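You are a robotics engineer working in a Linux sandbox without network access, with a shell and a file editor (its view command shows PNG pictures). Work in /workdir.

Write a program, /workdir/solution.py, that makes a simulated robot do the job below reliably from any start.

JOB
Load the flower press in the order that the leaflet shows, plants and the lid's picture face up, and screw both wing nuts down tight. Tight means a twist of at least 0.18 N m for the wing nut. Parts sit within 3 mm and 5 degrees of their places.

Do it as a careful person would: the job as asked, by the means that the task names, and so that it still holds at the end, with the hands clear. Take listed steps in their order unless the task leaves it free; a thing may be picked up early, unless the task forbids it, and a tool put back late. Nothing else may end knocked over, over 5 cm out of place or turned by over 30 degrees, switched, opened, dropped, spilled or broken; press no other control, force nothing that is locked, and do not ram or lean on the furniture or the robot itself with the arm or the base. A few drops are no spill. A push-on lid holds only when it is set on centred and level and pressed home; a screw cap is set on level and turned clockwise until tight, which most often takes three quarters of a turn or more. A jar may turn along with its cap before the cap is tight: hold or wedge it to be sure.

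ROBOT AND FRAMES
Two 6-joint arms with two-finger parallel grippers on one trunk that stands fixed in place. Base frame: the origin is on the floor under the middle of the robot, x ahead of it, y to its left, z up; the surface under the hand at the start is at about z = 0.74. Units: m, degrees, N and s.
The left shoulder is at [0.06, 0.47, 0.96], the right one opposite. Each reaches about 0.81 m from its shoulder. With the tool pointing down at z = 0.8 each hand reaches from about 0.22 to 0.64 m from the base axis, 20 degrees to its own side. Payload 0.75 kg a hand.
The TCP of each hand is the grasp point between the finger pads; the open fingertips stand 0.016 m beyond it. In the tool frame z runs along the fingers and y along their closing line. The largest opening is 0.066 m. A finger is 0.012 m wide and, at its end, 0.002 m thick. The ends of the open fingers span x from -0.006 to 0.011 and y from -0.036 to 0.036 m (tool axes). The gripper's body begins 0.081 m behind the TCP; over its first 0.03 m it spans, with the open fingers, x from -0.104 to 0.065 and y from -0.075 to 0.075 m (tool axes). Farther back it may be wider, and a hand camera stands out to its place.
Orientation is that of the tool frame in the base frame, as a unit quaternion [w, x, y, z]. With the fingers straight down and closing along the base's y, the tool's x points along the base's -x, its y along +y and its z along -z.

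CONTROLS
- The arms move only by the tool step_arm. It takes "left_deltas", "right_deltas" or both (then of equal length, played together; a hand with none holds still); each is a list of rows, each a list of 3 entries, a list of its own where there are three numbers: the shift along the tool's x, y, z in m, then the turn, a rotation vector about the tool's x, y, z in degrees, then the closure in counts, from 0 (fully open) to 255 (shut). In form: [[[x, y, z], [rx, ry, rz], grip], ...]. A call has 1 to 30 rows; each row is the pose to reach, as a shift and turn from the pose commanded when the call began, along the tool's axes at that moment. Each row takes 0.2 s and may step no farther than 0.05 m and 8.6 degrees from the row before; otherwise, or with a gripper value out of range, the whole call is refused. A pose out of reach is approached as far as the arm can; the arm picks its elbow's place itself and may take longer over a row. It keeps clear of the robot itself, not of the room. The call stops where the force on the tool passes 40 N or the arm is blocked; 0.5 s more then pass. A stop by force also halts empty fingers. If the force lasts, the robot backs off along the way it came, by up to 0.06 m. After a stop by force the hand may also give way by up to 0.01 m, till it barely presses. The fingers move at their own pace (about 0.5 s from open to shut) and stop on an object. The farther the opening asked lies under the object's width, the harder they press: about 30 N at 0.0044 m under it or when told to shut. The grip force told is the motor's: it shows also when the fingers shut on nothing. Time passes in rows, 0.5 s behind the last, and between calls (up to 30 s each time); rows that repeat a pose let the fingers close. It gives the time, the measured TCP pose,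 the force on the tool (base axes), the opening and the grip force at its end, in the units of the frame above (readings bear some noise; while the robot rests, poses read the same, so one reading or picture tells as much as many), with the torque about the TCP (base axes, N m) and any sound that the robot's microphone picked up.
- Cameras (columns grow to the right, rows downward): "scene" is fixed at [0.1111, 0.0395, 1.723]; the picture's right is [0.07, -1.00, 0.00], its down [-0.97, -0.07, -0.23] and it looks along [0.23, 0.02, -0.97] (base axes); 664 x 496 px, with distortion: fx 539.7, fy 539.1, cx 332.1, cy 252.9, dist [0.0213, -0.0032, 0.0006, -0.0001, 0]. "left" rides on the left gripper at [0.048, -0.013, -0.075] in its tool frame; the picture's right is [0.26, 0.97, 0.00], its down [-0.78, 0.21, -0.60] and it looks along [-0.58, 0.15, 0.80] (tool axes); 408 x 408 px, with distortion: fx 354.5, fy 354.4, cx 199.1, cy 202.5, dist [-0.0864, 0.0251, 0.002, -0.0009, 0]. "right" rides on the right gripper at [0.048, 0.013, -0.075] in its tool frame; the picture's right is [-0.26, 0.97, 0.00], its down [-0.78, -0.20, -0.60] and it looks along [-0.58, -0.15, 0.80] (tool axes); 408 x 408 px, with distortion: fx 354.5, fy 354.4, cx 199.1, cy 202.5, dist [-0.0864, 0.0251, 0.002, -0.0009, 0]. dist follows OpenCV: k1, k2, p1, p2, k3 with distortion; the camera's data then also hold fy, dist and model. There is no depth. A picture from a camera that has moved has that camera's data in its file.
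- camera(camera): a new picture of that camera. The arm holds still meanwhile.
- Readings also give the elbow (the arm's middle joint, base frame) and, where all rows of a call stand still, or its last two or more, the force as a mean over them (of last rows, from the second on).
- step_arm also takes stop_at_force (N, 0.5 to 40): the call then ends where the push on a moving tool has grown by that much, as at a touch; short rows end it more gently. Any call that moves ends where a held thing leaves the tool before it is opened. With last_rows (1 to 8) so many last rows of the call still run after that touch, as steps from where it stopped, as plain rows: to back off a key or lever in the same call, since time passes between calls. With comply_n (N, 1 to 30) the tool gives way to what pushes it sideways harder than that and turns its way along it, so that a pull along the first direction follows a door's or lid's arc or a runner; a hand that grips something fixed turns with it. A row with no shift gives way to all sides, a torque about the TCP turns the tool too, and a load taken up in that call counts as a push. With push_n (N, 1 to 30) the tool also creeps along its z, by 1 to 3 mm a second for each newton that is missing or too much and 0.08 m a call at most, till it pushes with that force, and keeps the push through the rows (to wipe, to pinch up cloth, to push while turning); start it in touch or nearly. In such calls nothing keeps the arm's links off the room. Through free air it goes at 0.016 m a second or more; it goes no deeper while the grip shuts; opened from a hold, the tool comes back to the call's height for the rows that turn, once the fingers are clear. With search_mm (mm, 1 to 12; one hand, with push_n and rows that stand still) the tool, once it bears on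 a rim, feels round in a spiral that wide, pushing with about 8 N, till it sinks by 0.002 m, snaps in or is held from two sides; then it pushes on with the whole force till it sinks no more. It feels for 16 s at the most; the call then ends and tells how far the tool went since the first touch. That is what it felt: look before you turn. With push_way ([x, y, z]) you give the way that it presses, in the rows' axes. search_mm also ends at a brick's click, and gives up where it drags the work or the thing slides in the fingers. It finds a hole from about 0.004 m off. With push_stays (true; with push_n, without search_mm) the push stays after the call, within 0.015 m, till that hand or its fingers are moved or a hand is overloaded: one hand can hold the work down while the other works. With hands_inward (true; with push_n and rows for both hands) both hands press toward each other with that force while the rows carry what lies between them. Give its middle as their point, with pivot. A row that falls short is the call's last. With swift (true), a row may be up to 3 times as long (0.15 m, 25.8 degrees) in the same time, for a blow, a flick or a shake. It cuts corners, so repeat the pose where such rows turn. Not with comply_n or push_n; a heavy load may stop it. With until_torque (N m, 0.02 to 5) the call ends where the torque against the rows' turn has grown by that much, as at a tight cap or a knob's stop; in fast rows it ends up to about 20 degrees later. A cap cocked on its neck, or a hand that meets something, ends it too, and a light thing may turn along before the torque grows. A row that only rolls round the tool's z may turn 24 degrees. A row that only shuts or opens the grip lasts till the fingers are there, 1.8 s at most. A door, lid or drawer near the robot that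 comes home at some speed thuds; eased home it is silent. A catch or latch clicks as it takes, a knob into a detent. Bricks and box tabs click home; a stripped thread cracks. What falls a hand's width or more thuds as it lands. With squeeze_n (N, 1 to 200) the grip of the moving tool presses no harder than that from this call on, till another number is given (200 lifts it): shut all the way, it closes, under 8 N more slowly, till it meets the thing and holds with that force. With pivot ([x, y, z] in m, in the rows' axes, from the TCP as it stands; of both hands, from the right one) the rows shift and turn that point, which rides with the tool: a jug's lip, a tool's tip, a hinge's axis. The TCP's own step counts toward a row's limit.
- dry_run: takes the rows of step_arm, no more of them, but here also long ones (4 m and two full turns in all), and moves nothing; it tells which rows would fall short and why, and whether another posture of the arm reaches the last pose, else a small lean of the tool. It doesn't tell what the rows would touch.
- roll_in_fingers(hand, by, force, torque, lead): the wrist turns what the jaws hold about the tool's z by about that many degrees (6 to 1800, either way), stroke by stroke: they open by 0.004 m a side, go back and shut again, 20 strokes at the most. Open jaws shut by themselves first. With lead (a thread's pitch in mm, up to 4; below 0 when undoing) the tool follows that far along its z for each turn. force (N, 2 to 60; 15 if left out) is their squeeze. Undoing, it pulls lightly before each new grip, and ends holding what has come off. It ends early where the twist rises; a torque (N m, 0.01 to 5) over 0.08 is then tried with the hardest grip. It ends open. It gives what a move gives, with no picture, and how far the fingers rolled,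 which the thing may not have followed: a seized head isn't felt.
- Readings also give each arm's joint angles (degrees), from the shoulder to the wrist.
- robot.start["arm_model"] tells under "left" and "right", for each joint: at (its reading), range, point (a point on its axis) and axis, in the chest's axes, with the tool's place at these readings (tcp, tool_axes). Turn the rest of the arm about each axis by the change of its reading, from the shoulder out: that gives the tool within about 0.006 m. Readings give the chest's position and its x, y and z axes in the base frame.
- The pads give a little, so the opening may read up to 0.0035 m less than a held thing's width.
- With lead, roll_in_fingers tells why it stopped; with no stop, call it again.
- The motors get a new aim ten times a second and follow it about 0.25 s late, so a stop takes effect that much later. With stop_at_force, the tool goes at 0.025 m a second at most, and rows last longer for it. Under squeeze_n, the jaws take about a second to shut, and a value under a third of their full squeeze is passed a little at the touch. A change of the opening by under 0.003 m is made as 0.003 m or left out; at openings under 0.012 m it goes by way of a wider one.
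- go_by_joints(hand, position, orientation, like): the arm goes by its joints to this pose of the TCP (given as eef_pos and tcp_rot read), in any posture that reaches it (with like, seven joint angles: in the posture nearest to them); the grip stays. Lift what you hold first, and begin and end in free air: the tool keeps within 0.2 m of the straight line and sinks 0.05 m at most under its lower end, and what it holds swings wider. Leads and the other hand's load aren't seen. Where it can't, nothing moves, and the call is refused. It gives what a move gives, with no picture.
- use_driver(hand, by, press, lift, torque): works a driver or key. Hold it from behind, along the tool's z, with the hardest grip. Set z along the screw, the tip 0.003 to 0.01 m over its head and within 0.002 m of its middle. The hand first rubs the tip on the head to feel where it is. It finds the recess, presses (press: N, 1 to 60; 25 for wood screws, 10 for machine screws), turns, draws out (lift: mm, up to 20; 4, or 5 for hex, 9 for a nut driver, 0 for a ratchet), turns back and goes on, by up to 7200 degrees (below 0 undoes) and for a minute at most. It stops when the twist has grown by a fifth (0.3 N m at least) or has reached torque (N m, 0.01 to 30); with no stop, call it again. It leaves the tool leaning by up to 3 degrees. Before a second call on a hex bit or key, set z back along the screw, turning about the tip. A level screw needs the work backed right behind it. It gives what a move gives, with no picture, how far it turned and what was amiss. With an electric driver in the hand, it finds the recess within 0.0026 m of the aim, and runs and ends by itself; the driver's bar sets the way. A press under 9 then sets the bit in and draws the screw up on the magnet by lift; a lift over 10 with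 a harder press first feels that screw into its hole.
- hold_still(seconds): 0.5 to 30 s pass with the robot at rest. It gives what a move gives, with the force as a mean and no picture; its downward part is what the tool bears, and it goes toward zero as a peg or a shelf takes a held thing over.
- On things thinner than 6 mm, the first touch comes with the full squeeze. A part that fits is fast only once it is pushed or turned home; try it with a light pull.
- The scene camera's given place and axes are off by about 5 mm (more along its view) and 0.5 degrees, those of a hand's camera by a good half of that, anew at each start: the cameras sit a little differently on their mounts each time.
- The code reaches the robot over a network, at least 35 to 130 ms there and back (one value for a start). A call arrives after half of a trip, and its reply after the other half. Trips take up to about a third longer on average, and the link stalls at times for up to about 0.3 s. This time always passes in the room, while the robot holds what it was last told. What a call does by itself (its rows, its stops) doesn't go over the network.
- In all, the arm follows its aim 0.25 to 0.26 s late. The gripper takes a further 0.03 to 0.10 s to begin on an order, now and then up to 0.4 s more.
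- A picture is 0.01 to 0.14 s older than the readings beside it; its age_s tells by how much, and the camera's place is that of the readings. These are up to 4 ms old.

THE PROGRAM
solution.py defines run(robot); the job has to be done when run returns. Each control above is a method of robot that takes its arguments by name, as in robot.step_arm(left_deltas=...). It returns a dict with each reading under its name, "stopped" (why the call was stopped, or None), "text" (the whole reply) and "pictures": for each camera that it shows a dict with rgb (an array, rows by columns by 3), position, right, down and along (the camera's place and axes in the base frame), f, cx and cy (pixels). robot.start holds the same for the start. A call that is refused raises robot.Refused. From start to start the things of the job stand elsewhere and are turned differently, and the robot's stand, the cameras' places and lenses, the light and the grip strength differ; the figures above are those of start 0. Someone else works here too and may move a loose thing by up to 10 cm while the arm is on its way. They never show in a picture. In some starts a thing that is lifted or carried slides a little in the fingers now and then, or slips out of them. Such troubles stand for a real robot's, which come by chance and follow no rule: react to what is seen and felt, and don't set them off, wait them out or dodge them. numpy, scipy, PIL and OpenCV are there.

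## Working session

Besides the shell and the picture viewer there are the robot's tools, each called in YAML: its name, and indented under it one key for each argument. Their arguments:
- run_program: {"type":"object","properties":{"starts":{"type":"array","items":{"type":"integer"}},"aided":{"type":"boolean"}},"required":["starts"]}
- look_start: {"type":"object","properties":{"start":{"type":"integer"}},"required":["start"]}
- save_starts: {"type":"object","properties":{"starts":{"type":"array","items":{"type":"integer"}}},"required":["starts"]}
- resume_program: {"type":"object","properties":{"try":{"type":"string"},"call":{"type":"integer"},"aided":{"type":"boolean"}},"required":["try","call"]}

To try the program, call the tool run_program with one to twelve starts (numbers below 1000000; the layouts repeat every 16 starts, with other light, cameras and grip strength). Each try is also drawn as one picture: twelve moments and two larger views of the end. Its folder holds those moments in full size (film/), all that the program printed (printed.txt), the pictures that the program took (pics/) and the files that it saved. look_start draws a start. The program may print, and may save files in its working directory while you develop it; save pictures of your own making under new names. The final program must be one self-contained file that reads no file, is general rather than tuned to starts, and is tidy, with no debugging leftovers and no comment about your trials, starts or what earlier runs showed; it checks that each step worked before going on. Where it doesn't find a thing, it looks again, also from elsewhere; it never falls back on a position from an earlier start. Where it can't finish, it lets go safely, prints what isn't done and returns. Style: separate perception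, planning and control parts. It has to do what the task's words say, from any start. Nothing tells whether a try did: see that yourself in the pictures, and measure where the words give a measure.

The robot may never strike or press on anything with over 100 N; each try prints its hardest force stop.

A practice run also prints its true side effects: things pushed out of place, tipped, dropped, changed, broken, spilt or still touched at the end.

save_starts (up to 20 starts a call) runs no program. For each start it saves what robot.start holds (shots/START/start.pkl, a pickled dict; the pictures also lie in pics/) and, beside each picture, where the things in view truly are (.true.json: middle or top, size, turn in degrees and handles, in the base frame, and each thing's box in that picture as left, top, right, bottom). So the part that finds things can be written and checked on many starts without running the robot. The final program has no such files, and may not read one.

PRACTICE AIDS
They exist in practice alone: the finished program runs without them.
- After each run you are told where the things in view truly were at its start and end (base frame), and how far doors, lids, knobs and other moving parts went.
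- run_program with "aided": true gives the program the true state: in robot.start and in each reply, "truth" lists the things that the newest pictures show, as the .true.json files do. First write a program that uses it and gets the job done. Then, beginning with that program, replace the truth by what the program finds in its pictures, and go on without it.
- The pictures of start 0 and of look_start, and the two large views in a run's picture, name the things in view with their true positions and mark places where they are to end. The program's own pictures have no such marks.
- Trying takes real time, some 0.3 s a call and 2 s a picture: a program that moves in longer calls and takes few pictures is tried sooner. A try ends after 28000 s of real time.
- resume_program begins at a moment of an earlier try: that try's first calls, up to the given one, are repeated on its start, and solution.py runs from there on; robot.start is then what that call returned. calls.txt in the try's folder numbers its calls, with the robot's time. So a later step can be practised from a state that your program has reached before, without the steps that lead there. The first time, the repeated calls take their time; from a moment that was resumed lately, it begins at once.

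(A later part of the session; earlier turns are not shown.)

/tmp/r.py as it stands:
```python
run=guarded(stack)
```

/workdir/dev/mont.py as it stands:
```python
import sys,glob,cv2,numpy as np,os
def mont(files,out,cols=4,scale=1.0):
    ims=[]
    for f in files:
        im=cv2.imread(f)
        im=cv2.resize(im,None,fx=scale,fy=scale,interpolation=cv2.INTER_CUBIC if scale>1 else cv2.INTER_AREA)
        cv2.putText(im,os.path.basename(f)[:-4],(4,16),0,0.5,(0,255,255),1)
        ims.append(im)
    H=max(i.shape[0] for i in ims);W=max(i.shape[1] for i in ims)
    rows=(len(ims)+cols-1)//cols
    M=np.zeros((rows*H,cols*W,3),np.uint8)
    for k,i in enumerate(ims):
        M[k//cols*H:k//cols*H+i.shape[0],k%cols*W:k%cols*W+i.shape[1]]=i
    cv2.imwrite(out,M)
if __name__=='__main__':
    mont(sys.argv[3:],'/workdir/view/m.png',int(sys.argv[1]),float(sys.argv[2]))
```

```bash
cd /workdir && md5sum solution.py && ls runs/060_start216 runs/060_start216/film && ls runs/060_start216/pics | wc -l && ls runs/060_start216/pics | tail -30 && cat dev/r.py && cat dev/dbg.py
```

```text
cb4fbf04396c536278c981eb0a247aa5  solution.py
runs/060_start216:
calls.txt
film
film.png
pics
printed.txt
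solution.py

runs/060_start216/film:
00_0s.png
01_28s.png
02_100s.png
03_174s.png
04_227s.png
05_341s.png
06_439s.png
07_602s.png
08_739s.png
09_884s.png
10_970s.png
11_1108s.png
256
391_right.json
391_right.png
402_scene.json
402_scene.png
405_left.json
405_left.png
407_left.json
407_left.png
409_left.json
409_left.png
414_right.json
414_right.png
416_right.json
416_right.png
418_right.json
418_right.png
430_scene.json
430_scene.png
433_left.json
433_left.png
435_left.json
435_left.png
437_left.json
437_left.png
442_right.json
442_right.png
444_right.json
444_right.png
446_right.json
446_right.png
import glob
resume_from(sorted(f for f in glob.glob('/workdir/runs/054_start172/s0*.pkl') if int(f[-8:-4])<716)[-1])
RELAX=True
def work3(self):
    rig=self.rig;arm=self.arms['left']
    for side,hand in self.scene.hands.items(): hand.moved_to(hand.kinematics.read(rig.reply,side),rig.reply[side+'_finger_gap'])
    arm.command=arm.kinematics.forward(arm.hand.q+np.array([-0.1,0.1,0.3,0.,0.8,-0.4])*DEG);arm.closure=252;arm.bias=np.zeros(6)
    def show(t): _print(t,'read-cmd',md(twist_to(arm.kinematics.forward(arm.hand.q),arm.command)),'tip',apply(arm.hand.pose(),FINGERTIP)/MM,rig.reply['left_ft_force'],'SHORT' if 'out of reach' in rig.reply['text'] else '')
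    show('start')
    if RELAX: arm.relax();show('relaxed')
    arm.set_gap(0.0218);show('open')
    arm.move(raised(arm.hand.pose(),0.005),0.003);show('up5')
    arm.set_gap(0.056);arm.rise();show('risen')
Job.work=work3
Job.park=lambda *a:None


# ---------------- debugging aids
import pickle, time, traceback
np.set_printoptions(precision=1, suppress=True, linewidth=200)
KIND={'corrugated card':'card','pansy blotter':'pansy','fern blotter':'fern','flower press lid':'lid','wing nut':'nut','flower press base':'base'}
def md(t): return t/spread(1,1)
DBG=dict(prof=False,n=0,truth=None,calls=0,save=True,depth=0,t=0)
def log(*a):
    with open('log.txt','a') as f: print('%4d %4.0f'%(DBG['calls'],DBG['t']),' '*DBG['depth'],*a,file=f)
_print=print
def print(*a,**k):
    _print(*a,**k)
    if not k: log('PRINT',*a)
def draw(view,fit=None,sc=2):
    im=cv2.resize((255*(view.image[:,:,::-1]/255)**.75).astype(np.uint8),None,fx=sc,fy=sc,interpolation=cv2.INTER_CUBIC)
    for e in (fit.edges if fit else []):
        if not len(e.points): continue
        u=view.project(apply(e.thing.pose(),e.points))
        for q,o in zip(u,fit.agreeing[e.thing]): cv2.circle(im,tuple(np.round(((q+.5)*sc-.5)*16).astype(int)),14,(255,255,0) if o else (255,0,255),-1,cv2.LINE_AA,4)
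    return im
def _view(self,name):
    r=self.robot.camera(camera=name);DBG['calls']+=1;t=r.get('truth');DBG['truth']=(t['things'] if isinstance(t,dict) else t) or []
    if DBG.get('rec') is not None: DBG['rec'].append(dict(cam=name,pic=r['pictures'][name],q={s:h.q for s,h in self.scene.hands.items()},gap={s:h.gap for s,h in self.scene.hands.items()},truth=DBG['truth']))
    v=View(r['pictures'][name],self.scene.cameras[name]);v.name=name;DBG['n']+=1;v.n=DBG['calls'];v.truth=DBG['truth'];return v
Rig.view=_view
_call=Rig.call
def call(self,name,**a):
    DBG['calls']+=1;r=_call(self,name,**a);DBG['t']=r['time_s'];return r
Rig.call=call
def vs_truth(sc,things,T):
    out=[];b=[t for t in T if t['name']=='flower press board']
    off=np.r_[np.array(b[0]['centre'][:2])-sc.board.pose()[:2,3],0] if b else DBG.get('off',np.zeros(3));DBG['off']=off
    for p in things:
        c=apply(p.pose(),NUT.middle if p.kind=='nut' else (0,0,.011) if p.kind=='base' else (0,0,-p.shape.thickness/2))+off
        C=[t for t in T if KIND.get(t['name'])==p.kind]
        if not C: continue
        t=min(C,key=lambda t:np.linalg.norm(t['centre']-c))
        out.append('%s%s y%.0f t%.0f/%d'%(p.kind,((c-t['centre'])/MM).round().astype(int),wrapped(heading(p.pose())-t['yaw']*DEG,np.pi)/DEG,slant(p.pose())/DEG,t['tilt']))
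    return ' '.join(out)
_reg=Scene.register
def reg(self,view,*a,**k):
    f=_reg(self,view,*a,**k)
    log('pic',view.name,'FAILED' if f is None else '%.2f %d | '%f.share()+' '.join('%s %d/%d'%(t.kind,*c) for t,c in f.support.items() if c[1]>14 and t.kind not in('rest','board')))
    if DBG['save']: cv2.imwrite('v%04d_%s.jpg'%(view.n,view.name),draw(view,f,1.5),[cv2.IMWRITE_JPEG_QUALITY,85])
    return f
Scene.register=reg
_follow=Scene.follow
def follow(self,views,doubts):
    try: _follow(self,views,doubts)
    finally:
        if views[0].truth: log('  vs',vs_truth(self,doubts,[t for v in views for t in v.truth]))
Scene.follow=follow
class _P(pickle.Pickler):
    def persistent_id(self,o):
        for k,v in _SH.items():
            if o is v: return k
        if isinstance(o,type) and globals().get(o.__name__) is o and o.__module__==Scene.__module__: return o.__name__
_SH=dict(NUT=NUT,BASE=BASE,BOARD=BOARD,REST=REST,**{'PLATES["%s"]'%k:v for k,v in PLATES.items()})
class _U(pickle.Unpickler):
    def persistent_load(self,k): return eval(k,globals())
def dump(job,name):
    with open(name+'.pkl','wb') as f: _P(f).dump((job.scene,{s:(a.command,a.bias,a.closure) for s,a in job.arms.items()},{k:v for k,v in job.__dict__.items() if k not in('rig','scene','arms')},DBG['calls']))
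def short(a):
    if isinstance(a,Thing): return '%s@%s'%(a.kind,(a.pose()[:3,3]/MM).round().astype(int))+(' t%.0f'%(slant(a.pose())/DEG))
    if isinstance(a,Grip): return 'grip(%s w%.0f lean%.0f x%.0f c%.1f)'%(a.side,a.width/MM,slant(a.tool@DOWN)/DEG,apply(a.tool,FINGERTIP)[0]/MM,a.cost)+('->%s t%.0f lean%.0f'%((a.goal[:3,3]/MM).round().astype(int),slant(a.goal)/DEG,slant(a.goal@a.tool@DOWN)/DEG) if a.goal is not None else '')
    if isinstance(a,np.ndarray): return str(a[:3,3]/MM) if a.shape==(4,4) else ''
    return str(a) if isinstance(a,(str,int,float,bool,np.bool_)) else ''
def traced(cls,*names):
    for name in names:
        def wrap(fn,name):
            def f(self,*a,**k):
                log(name.upper(),*[short(x) for x in a]);DBG['depth']+=2
                try: r=fn(self,*a,**k)
                except Trouble as e:
                    log('!!',str(e)[:200]);raise
                finally: DBG['depth']-=2
                if name in('survey','examine'):
                    log('=>',*[short(p) for p in [self.scene.base]+self.scene.pieces if p not in self.scene.stack and (name=='survey' or p is a[0])])
                    if DBG['truth']: log('  vs',vs_truth(self.scene,[p for p in self.scene.pieces if p not in self.scene.stack and (name=='survey' or p is a[0])],DBG.get('scene_truth',[])if name=='survey' else DBG['truth']))
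                if name in('_search','seat','stroke','tighten','find_press'): log('->',r)
                return r
            return f
        setattr(cls,name,wrap(getattr(cls,name),name))
traced(Worker,'lay_flat','survey','examine','take','set_down','hold_over_bolts','recover')
traced(Job,'load','move_nut','start_nut','screw_down','stroke','tighten','slide_press','check_nuts','put_aside')
traced(Scene,'_search','seat','find_press')
_survey=Worker.survey
def survey(self,*a,**k):
    name='survey%04d'%DBG['calls'];dump(self,name);DBG['rec']=[]
    try: _survey(self,*a,**k)
    except Trouble: raise
    except Exception: print('BUG',traceback.format_exc()[-900:]);raise
    finally: pickle.dump(DBG['rec'],open(name+'_views.pkl','wb'));DBG['rec']=None
Worker.survey=survey
_f2=Scene._fit_to
def _ft(self,sights,things):
    r=_f2(self,sights,things)
    if len(things)==1 and things[0] not in self.pieces: log('pic cand',short(things[0]),'share %.2f'%r)
    return r
Scene._fit_to=_ft
_v2=Rig.view
def _view2(self,name):
    v=_v2(self,name)
    if name=='scene': DBG['scene_truth']=v.truth
    return v
Rig.view=_view2
_offs=Worker.offsets
def offsets(self,*a):
    r=_offs(self,*a);log('AT',r.ravel()/MM);return r
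Worker.offsets=offsets
_off=Arm.off_aim
def off_aim(self,m):
    r=_off(self,m);import sys
    if sys._getframe(1).f_code.co_name=='hold_over_bolts' or abs(m.mean(0)).max()>1e-9:
        l,o,a=self.way_down();log('miss' if sys._getframe(1).f_code.co_name=='hold_over_bolts' else '  aim',np.c_[(m-np.outer(m[:,2],l))@o,(m-np.outer(m[:,2],l))@a,m[:,2]].ravel()/MM,'%.2f'%r)
    return r
Arm.off_aim=off_aim
def TT(r):
    t=r.get('truth');t=(t['things'] if isinstance(t,dict) else t) or []
    b=[x for x in t if x['name']=='flower press base'];mm=lambda x:(np.array(x['centre'])*1000).round().astype(int)
    if not b: return ''
    return 'base %s y%.0f '%(mm(b[0]),b[0]['yaw'])+' '.join('| nut%d z%d rel %.0f'%(x['centre'][1]<b[0]['centre'][1],mm(x)[2],(x['yaw']-b[0]['yaw'])%360) for x in t if x['name']=='wing nut' and x['centre'][2]>.78)+''.join(' | board %s y%.0f'%(mm(x)[:2],x['yaw']) for x in t if x['name']=='flower press board')
_twist=Arm.twist
def twist(self):
    t=_twist(self)
    if DBG.get('tw')!=DBG['calls']: DBG['tw']=DBG['calls'];log('twist %.2f wind %.0f gap %.1f z%.1f'%(t,self.wind()/DEG,self.hand.gap/MM,apply(self.hand.pose(),FINGERTIP)[2]/MM),self.rig.reply[self.side+'_ft_force'],TT(self.rig.reply))
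    return t
Arm.twist=twist
_push=Arm.bear_on
def bear_on(self,push,angle=0,**o):
    _push(self,push,angle,**o)
    if not angle: log('  bear',push,'z%.1f'%(apply(self.hand.pose(),FINGERTIP)[2]/MM),self.rig.reply[self.side+'_ft_force'],TT(self.rig.reply))
Arm.bear_on=bear_on
_step=Job.step
def step(self):
    dump(self,'s%04d'%DBG['calls']);self.__dict__.setdefault('slide_misses',[np.zeros(2)])
    try: _step(self)
    except Trouble: raise
    except Exception: print('BUG',traceback.format_exc()[-900:]);raise
Job.step=step
_send=Arm.send
def send(self,poses,**o):
    try: return _send(self,poses,**o)
    finally:
        r=self.rig.reply;extra=' '.join(l for l in r['text'].split('\n') if not (l.startswith('stops so far') and not r['stopped']) and not l.startswith(('left_','right_','time_s','chest','left joints allow','right joints allow')))[:300]
        with open('moves.txt','a') as f: f.write('%d %s n%d q %s cmd-q %s F %s gap %.1f %s\n'%(DBG['calls'],self.side[0],len(poses),self.hand.q/DEG,(self.kinematics.posture(poses[-1])-self.hand.q)/DEG,r[self.side+'_ft_force'],self.hand.gap*1000,extra))
        if extra.strip(): log('TEXT',extra[:200])
Arm.send=send
_run=run
def run(robot):
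    import cProfile;t0=time.time();pr=cProfile.Profile() if DBG.get('prof') else None
    if pr: pr.enable()
    try: _run(robot)
    except Exception: print(traceback.format_exc()[-900:])
    if pr: pr.disable();pr.dump_stats('prof.out')
    print('calls',DBG['calls'],'robot s %.0f'%DBG['t'],'real s %.0f'%(time.time()-t0),'cpu %.0f'%time.process_time())
def resume_from(path):
    def init(self,robot):
        self.rig=rig=Rig.__new__(Rig);rig.robot=robot;rig.scene,A,rest,DBG['calls']=_U(open(path,'rb')).load();rig.scene.__dict__.setdefault('threaded',set());rig.reply=robot.start;rig.arms={s:Arm(rig,s) for s in SIDES}
        for s,a in rig.arms.items(): a.command,a.bias,a.closure=A[s]
        self.scene,self.arms=rig.scene,rig.arms;self.__dict__.update(rest);self.__dict__.setdefault('slide_misses',[np.zeros(2)]);keep=set(self.examined);survey=Job.survey
        def once(self,*a,**k): Job.survey=survey;self.examined|=keep
        Job.survey=once
    Job.__init__=init
```

View /workdir/runs/060_start216/film.png

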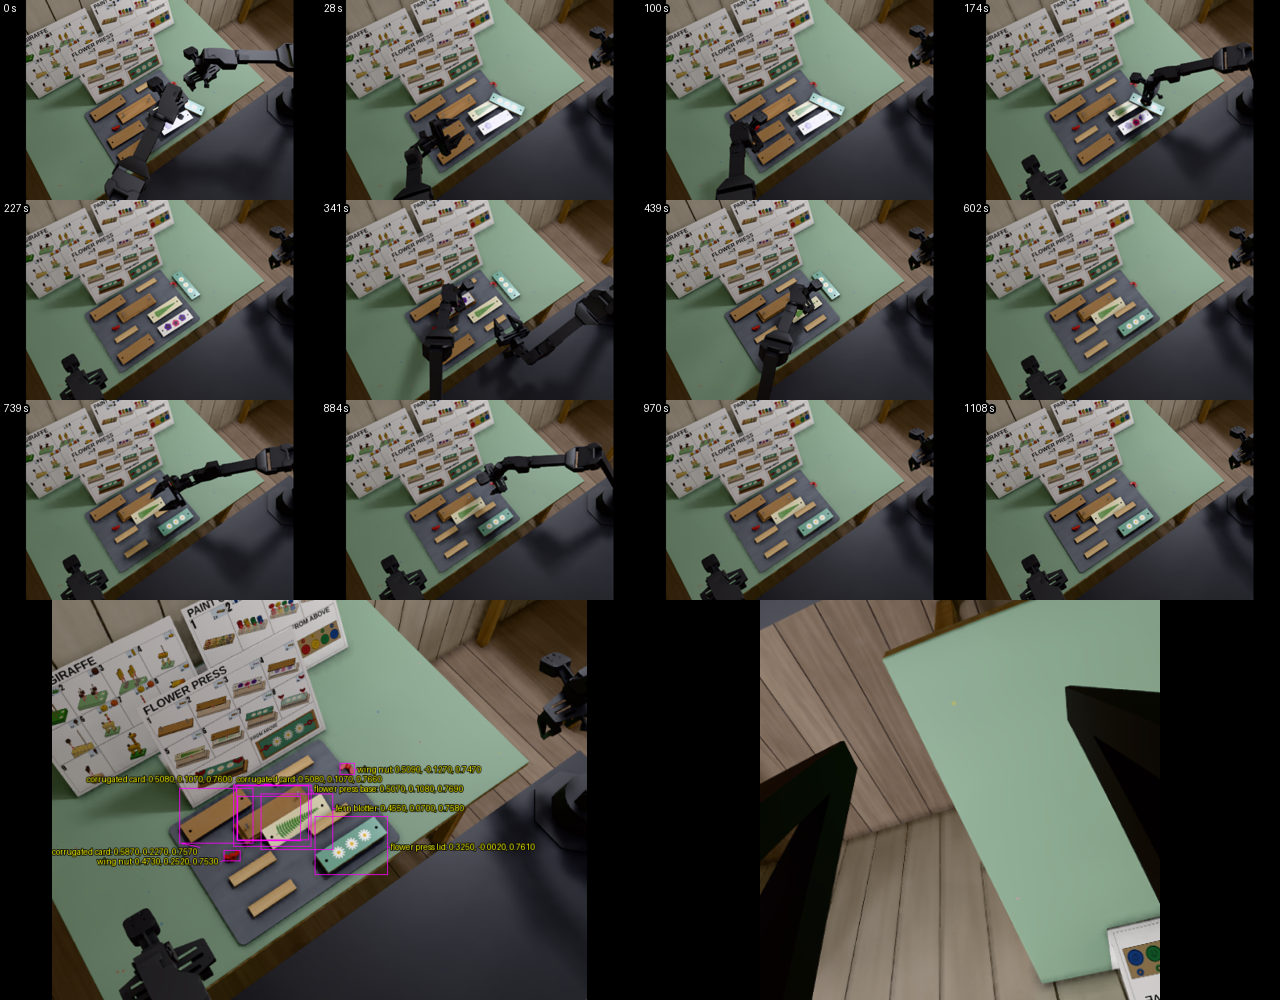

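```bash
cd /workdir && ls runs/060_start216/pics | grep png | tr '\n' ' ' | cut -c1-2500; cd runs/060_start216/pics && python3 /workdir/mont.py 3 1.3 433_left.png 435_left.png 437_left.png 442_right.png 444_right.png 446_right.png 2>&1 || python3 /workdir/dev/mont.py 3 1.3 433_left.png 435_left.png 437_left.png 442_right.png 444_right.png 446_right.png; cat 437_left.json | head -c 900
```

```text
000_left.png 000_right.png 000_scene.png 007_scene.png 008_scene.png 012_left.png 015_left.png 017_left.png 024_right.png 027_right.png 030_right.png 038_left.png 039_scene.png 041_left.png 045_left.png 047_left.png 049_left.png 055_left.png 056_right.png 063_left.png 064_right.png 067_left.png 068_right.png 072_right.png 073_left.png 081_right.png 082_scene.png 084_right.png 087_right.png 089_right.png 091_right.png 094_right.png 104_scene.png 107_left.png 110_left.png 112_left.png 118_right.png 120_right.png 123_right.png 130_left.png 131_scene.png 133_left.png 139_left.png 141_left.png 143_left.png 148_left.png 149_right.png 161_left.png 162_right.png 164_left.png 165_right.png 170_right.png 171_left.png 177_left.png 178_scene.png 180_left.png 183_left.png 185_left.png 187_left.png 192_left.png 193_right.png 207_left.png 208_right.png 211_left.png 212_right.png 214_left.png 215_right.png 220_right.png 221_left.png 226_left.png 227_scene.png 229_left.png 233_left.png 235_left.png 237_left.png 252_scene.png 255_left.png 257_left.png 259_left.png 265_right.png 267_right.png 270_right.png 277_right.png 278_scene.png 280_right.png 283_right.png 285_right.png 287_right.png 290_right.png 299_scene.png 302_left.png 304_left.png 306_left.png 312_right.png 314_right.png 317_right.png 329_scene.png 332_left.png 334_left.png 336_left.png 341_right.png 344_right.png 346_right.png 358_scene.png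 361_left.png 363_left.png 365_left.png 370_right.png 372_right.png 376_right.png 383_right.png 384_scene.png 386_right.png 391_right.png 402_scene.png 405_left.png 407_left.png 409_left.png 414_right.png 416_right.png 418_right.png 430_scene.png 433_left.png 435_left.png 437_left.png 442_right.png 444_right.png 446_right.png 
python3.13: can't open file '/workdir/mont.py': [Errno 2] No such file or directory
{"position": [0.4195, 0.1943, 1.0023], "right": [-0.9251, -0.2037, -0.3203], "down": [-0.0882, 0.9361, -0.3404], "along": [0.3692, -0.2867, -0.884], "f": 354.5, "cx": 199.1, "cy": 202.5, "fy": 354.4, "dist": [-0.0864, 0.0251, 0.002, -0.0009, 0], "model": "radial", "age_s": 0.044}
```

View /workdir/view/m.png

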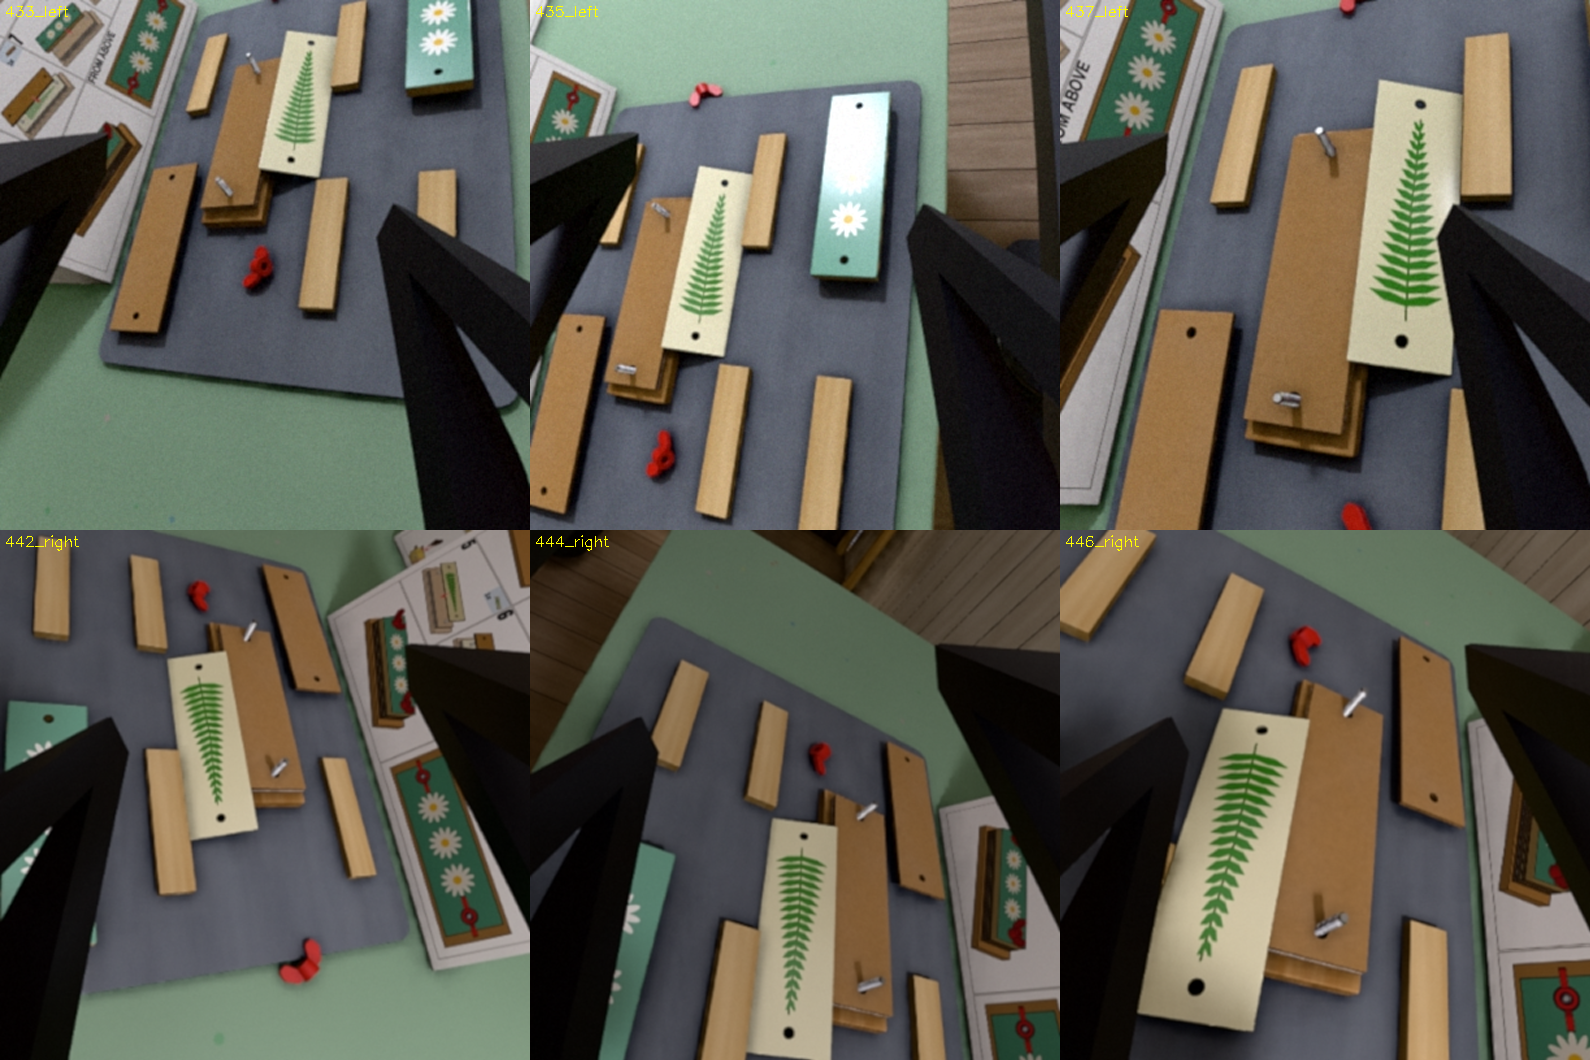

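```bash
cd /workdir && ls runs/060_start210/pics | grep png | tr '\n' ' ' | sed 's/.png//g; s/_left/L/g; s/_right/R/g; s/_scene/S/g' | cut -c1-3000; echo; sed -n 238,262p runs/060_start216/calls.txt | tr '\n' ';'; grep -n -E "PLATE_WIDTH =|PLATES =|^BASE|^REST|OPEN_GAP =|FINGERTIP =|REST_PLACES" -A1 src/10_shapes.py src/00_head.py | head -50; sed -n 268,292p src/10_shapes.py; sed -n 225,275p src/40_scene.py
```

```text
000L 000R 000S 007S 008S 012L 015L 017L 024R 027R 029R 037L 038S 040L 044L 046L 048L 054L 055R 064L 065R 067L 068R 073R 074L 080L 081S 083L 089L 092L 094L 099L 100R 106L 107R 109L 110R 115R 116L 122L 123S 125L 128L 130L 132L 137L 138R 147L 148R 153L 154R 156L 157R 162R 163L 168L 169S 171L 175L 177L 179L 184L 185R 191L 192R 194L 195R 199R 200L 206L 207S 209L 212L 214L 216L 221L 222R 231L 232R 238L 239R 246L 247R 249L 250R 254R 255L 261R 262S 264R 267R 269R 271R 272S 274R 275S 283S 286L 288L 290L 296R 298R 300R 307L 308S 310L 314L 316L 318L 322L 323R 334L 335R 337L 338R 342R 343L 349L 351L 352L 357R 361R 362R 368L 369S 371L 377L 387S 390L 392L 394L 399R 402R 404R 409L 411L 412L 418R 420R 421R 428L 429S 431L 434L 436L 438L 441L 451L 455L 456L 462L 463S 465L 471L 473L 475L 478L 486L 488L 489L 496R 497S 499R 504R 506R 508R 521S 524L 526L 528L 533R 535R 537R 543L 545L 546L 551R 553R 554R 557R 558S 560R 566R 568R 570R 583S 586L 588L 590L 595R 597R 599R 605L 607L 608L 613R 615R 616R 619R 620S 622R 625R 627R 629R 642S 645L 647L 649L 654R 656R 658R 663L 666L 667L 672R 674R 675R 679R 680S 682R 688R 690R 692R 703S 706L 708L 710L 715R 717R 719R 724R 726R 727R 733L 735L 736L 741R 742S 744R 747R 749R 751R 

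238 524.5 s camera;239 530.4 s step_arm;240 533.9 s step_arm;241 569.3 s step_arm;242 570.0 s step_arm;243 571.2 s step_arm;244 571.2 s camera;245 571.3 s camera;246 573.1 s step_arm;247 573.1 s camera;248 574.6 s step_arm;249 575.8 s step_arm;250 575.8 s camera;251 578.0 s step_arm;252 578.0 s camera;253 580.1 s step_arm;254 580.2 s camera;255 585.9 s step_arm;256 586.9 s step_arm;257 586.9 s camera;258 589.0 s step_arm;259 590.4 s step_arm;260 591.7 s step_arm;261 593.8 s step_arm;262 595.0 s step_arm;src/10_shapes.py:10:REST_Z = 0.755
src/10_shapes.py:11:BASE_Z = 0.758
src/10_shapes.py-12-BOLT_Z = 0.792
--
src/10_shapes.py:15:PLATE_LENGTH, PLATE_WIDTH = 0.180, 0.056
src/10_shapes.py:16:OPEN_GAP = 0.0661
src/10_shapes.py:17:FINGERTIP = np.array([0.0038, 0, 0.016])
src/10_shapes.py-18-
--
src/10_shapes.py:219:BASE = Block(0.200, 0.064, BASE_Z - BOARD_Z)
src/10_shapes.py:220:REST = Slab(0.120, 0.028, REST_Z - BOARD_Z)
src/10_shapes.py:221:PLATES = {"card": Slab(PLATE_LENGTH, PLATE_WIDTH, 0.004, holes=True),
src/10_shapes.py-222-          "pansy": Slab(PLATE_LENGTH, PLATE_WIDTH, 0.002, holes=True, side_share=0.35),
--
src/10_shapes.py:229:REST_PLACES = [shift(x, y, REST_Z - BASE_Z) for x in (-0.115, 0.115) for y in (-0.175, -0.087, 0.085)]
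src/10_shapes.py-230-BOLTS = [Solid(hole + np.r_[ring(0.0025, 6), ring(0.0025, 6, BOLT_Z - BASE_Z)]) for hole in HOLES]
def hidden(parts, eye, points, margin=MM):
    """Which points the parts hide from an eye."""
    behind = np.zeros(len(points), bool)
    for solid, pose in parts:
        back = inverse(pose)
        behind |= solid.hides(apply(back, eye), apply(back, points), margin)
    return behind


def floor(slabs, points, margin=0.0):
    """The height of what lies under each point, of slabs with their poses that are taken as larger by a margin."""
    heights = np.full(len(points), TABLE_Z)
    for shape, pose in slabs:
        local = apply(inverse(pose), points)
        over = np.all(np.abs(local[:, :2]) < np.array([shape.length, shape.width]) / 2 + margin, 1)
        heights = np.where(over, np.maximum(heights, points[:, 2] - local[:, 2] / pose[2, 2]), heights)
    return heights


def skin(parts):
    """Points spread over the parts."""
    return np.vstack([apply(pose, solid.skin) for solid, pose in parts])


def clearance(parts, points):
                    (best_over_press if over_press else found).append((match + share - 0.3 * over_press, plate))
        return found + sorted(best_over_press, key=lambda entry: entry[0])[-1:]

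    def _find_leaning(self, sights, kind):
        """Find a plate that has fallen beside the bolts and leans on them. It is shaded there, so its edges decide."""
        shape, plates = PLATES[kind], []
        for tilt in (-70, -55, -40, 40, 55, 70):
            guess = self.base.pose() @ shift(z=BOLT_Z - BASE_Z) @ turn(x=tilt * DEG) @ shift(z=shape.thickness)
            pose = seek(sights, PATTERNS[kind], guess, spread(6, 6), self.rng)[0]
            plates.append(Thing(self.belief, pose, spread(3, 3), shape=shape, kind=kind))
        shares = [self._fit_to(sights, [plate]) for plate in plates]
        if max(shares) > 0.6:
            self.pieces.append(plates[np.argmax(shares)])

    def find_resting_plates(self, sight):
        """Find the plates that lie squarely on rests. One sight is enough for that, as their height is known."""
        for place in REST_PLACES:
            options = [(kind, self.kit() @ place @ shift(z=PLATES[kind].thickness)) for kind in PLATES]
            found = [(kind, *seek([sight], PATTERNS[kind], pose, spread((4, 4, 0), (0, 0, 3)), self.rng))
                     for kind, pose in options]
            kind, pose, match = max(found, key=lambda entry: entry[2])
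            if match > 0.65:
                self._add(kind, pose, spread((5, 5, 0.3), (0.3, 0.2, 2)))

    def _settle(self, plate):
        """A plate that is seen to lie about level on the table, the board or a rest, does so exactly."""
        pose = plate.pose()
        no_lower = [thing for thing in self.pieces if thing.pose()[2, 3] >= pose[2, 3]]
        under = floor(self.slabs(no_lower), apply(pose, np.r_[plate.shape.border, ring(0.005, 4)])).max()
        height = under + plate.shape.thickness
        if abs(pose[2, 3] - height) < 2.5 * MM and slant(pose) < 3.5 * DEG and under < REST_Z + MM:
            plate.put(shift(*pose[:2, 3], height) @ turn(z=heading(pose)), spread((2, 2, 0.4), (0.3, 0.2, 1)))
        else:
            plate.put(pose, spread(2, (3, 3, 1.5)))

    def seat(self, plate):
        """Count a plate to the stack if it is the next one and lies flat on the stack. Tells whether it does."""
        local, height = inverse(self.base.pose()) @ plate.pose(), self.stack_height() + plate.shape.thickness
        place = shift(z=height) @ turn(z=np.pi * (local[0, 0] < 0))
        seated = (plate.kind == LEAFLET_ORDER[len(self.stack)]
                  and np.abs(apply(local, HOLES) - apply(place, HOLES)).max() < 2.5 * MM)
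        if seated:
            pose = self.base.pose() @ shift(*local[:2, 3], height) @ turn(z=heading(local))
            plate.put(pose, SEATED, self.base)
            self.stack.append(plate)
        return seated

    def find_nuts(self, sights):
        """Find afresh, and roughly, the nuts that are not yet tight. Close neighbours are told apart by turns."""
        self.pieces = [thing for thing in self.pieces if thing.kind != "nut" or thing in self.tight]
        area, nuts = self._area(), []
```

View /workdir/runs/060_start210/film.png

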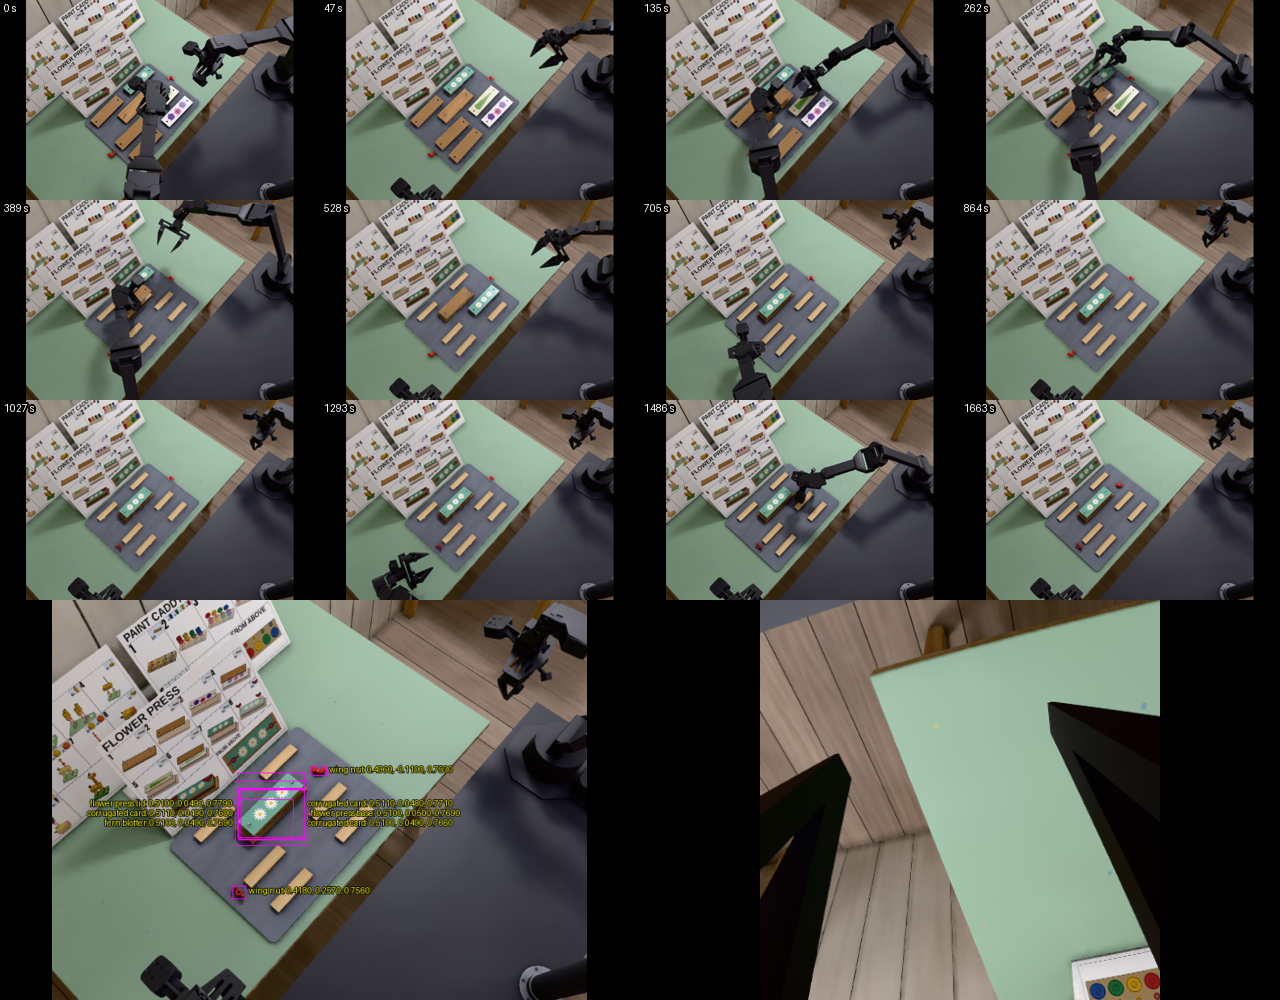

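```bash
cd /workdir/runs/060_start210/pics && python3 /workdir/dev/mont.py 4 0.8 499_right.png 504_right.png 506_right.png 508_right.png 560_right.png 566_right.png 568_right.png 570_right.png 622_right.png 625_right.png 627_right.png 629_right.png; sed -n 275,360p /workdir/src/40_scene.py
```

```text
        area, nuts = self._area(), []
        area[..., 2] = floor(self.slabs(), area.reshape(-1, 3)).reshape(area.shape[:2]) + 0.008
        spots = red_spots(sights, area)[:4]
        while len(self.nut_poses()) < 2 and spots:
            found = [find_nut(sights, spot, self.nut_poses(), self.rng) for spot in spots]
            pose, match = max(found, key=lambda entry: entry[1])
            if match < 0.3:
                break
            nuts.append(self._add("nut", pose, spread(3, 15)))
            spots = [spot for spot in spots if np.linalg.norm(spot - apply(pose, NUT.middle)) > 0.012]
        for nut in nuts * 2:
            others = self.nut_poses(nut)
            if any(np.linalg.norm((other - nut.pose())[:3, 3]) < 0.06 for other in others):
                nut.put(find_nut(sights, apply(nut.pose(), NUT.middle), others, self.rng)[0], spread(3, 15))

    def examine_nut(self, nut, sights):
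        """Find from close sights just how a nut lies or stands. One that stands on a bolt belongs to the press."""
        pose, match = find_nut(sights, apply(nut.pose(), NUT.middle), self.nut_poses(nut), self.rng)
        if match < 0.55:
            raise Trouble("a nut is not where it was")
        nut.put(pose, spread(1.2, 4))
        distances = np.linalg.norm((apply(self.base.pose(), HOLES) - pose[:3, 3])[:, :2], axis=1)
        bolt, under = distances.argmin(), floor(self.slabs(), pose[None, :3, 3])[0]
        if (slant(pose) < 15 * DEG and distances[bolt] < 0.007) or (bolt in self.threaded and distances[bolt] < 0.015):
            self.mount(nut, bolt, pose)
        elif slant(pose) < 15 * DEG and abs(pose[2, 3] - under) < 2.5 * MM:
            nut.put(shift(*pose[:2, 3], under) @ turn(z=heading(pose)), spread((1, 1, 0.2), (0.3, 0.3, 3)))

    def mount(self, nut, bolt, pose):
        """Take a nut as standing on a bolt, with about the height and heading of a pose."""
        local = inverse(self.base.pose()) @ pose
        height = np.clip(local[2, 3], self.stack_height(), BOLT_Z - BASE_Z)
        nut.put(self.base.pose() @ shift(*HOLES[bolt, :2], height) @ turn(z=heading(local)),
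                spread((0.4, 0.4, 0.6), (0.6, 0.6, 4)), self.base)

    def drag_press(self, nut, bolt, pose):
        """Take a nut as standing on a bolt at a pose, and the press as having gone there with it."""
        self.move_press(shift(*(pose[:3, 3] - apply(self.base.pose(), HOLES[bolt]))[:2]) @ self.base.pose(), 1)
        self.mount(nut, bolt, pose)

    def follow_nut(self, nut, bolt, view):
        """Find a nut that is being screwed down. How far the press has turned under it is left open."""
        height = nut.pose()[2, 3]
        if not self._search(nut, nut.pose(), [self.sight(view)]):
            raise Trouble("the nut is not where it was")
        self.register(view, without=[thing for thing in self.press() if thing is not nut])
        self.drag_press(nut, bolt, raised(nut.pose(), height - nut.pose()[2, 3]))
        self.threaded.add(bolt)

    def follow(self, views, doubts):
        """Correct the poses of things that may have moved by these doubts; search for those that fit no picture."""
        for thing, deviations in doubts.items():
            thing.loosen(deviations)
        before = {thing: thing.local() for thing in doubts}
        lost = self._unconfirmed(doubts, views)
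        for thing in lost:
            start = thing.holder.pose() @ before[thing] if thing.holder else before[thing]
            if not self._search(thing, start, [self.sight(view) for view in views]):
                raise Trouble("the %s is not where it was" % thing.kind)
        if lost:
            self._unconfirmed(lost, views)

    def _unconfirmed(self, things, views):
        """Register pictures, and give the things that some of them miss and none of them shows."""
        fits, lost = [self.register(view, followed=things) for view in views], []
        for thing in things:
            shown = self.marks() + self.mounted() if thing is self.base else [thing]
            verdicts = [fit.verdict(part) if fit else False for fit in fits for part in shown]
            if False in verdicts and True not in verdicts:
                lost.append(thing)
        return lost

    def _search(self, thing, start, sights):
        """Search for a thing near a pose. Tells whether it was found."""
        if thing is self.base:
            return self.find_press(sights)
        wide = spread(5, 10) if thing.carried() else spread((5, 5, 0.5), (1, 1, 6))
        if thing.kind == "nut":
            guesses = [start] + list(scattered(np.tile(start, (200, 1, 1)), np.diag(1.5 * wide), self.rng))
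            pose, match = seek_nut(sights, guesses, 0.5 * wide, self.nut_poses(thing), self.rng)
        else:
            pose, match = seek(sights, PATTERNS[thing.kind], start, wide, self.rng)
        if match > 0.55:
            thing.put(pose, 0.3 * wide, thing.holder)
        return match > 0.55
```

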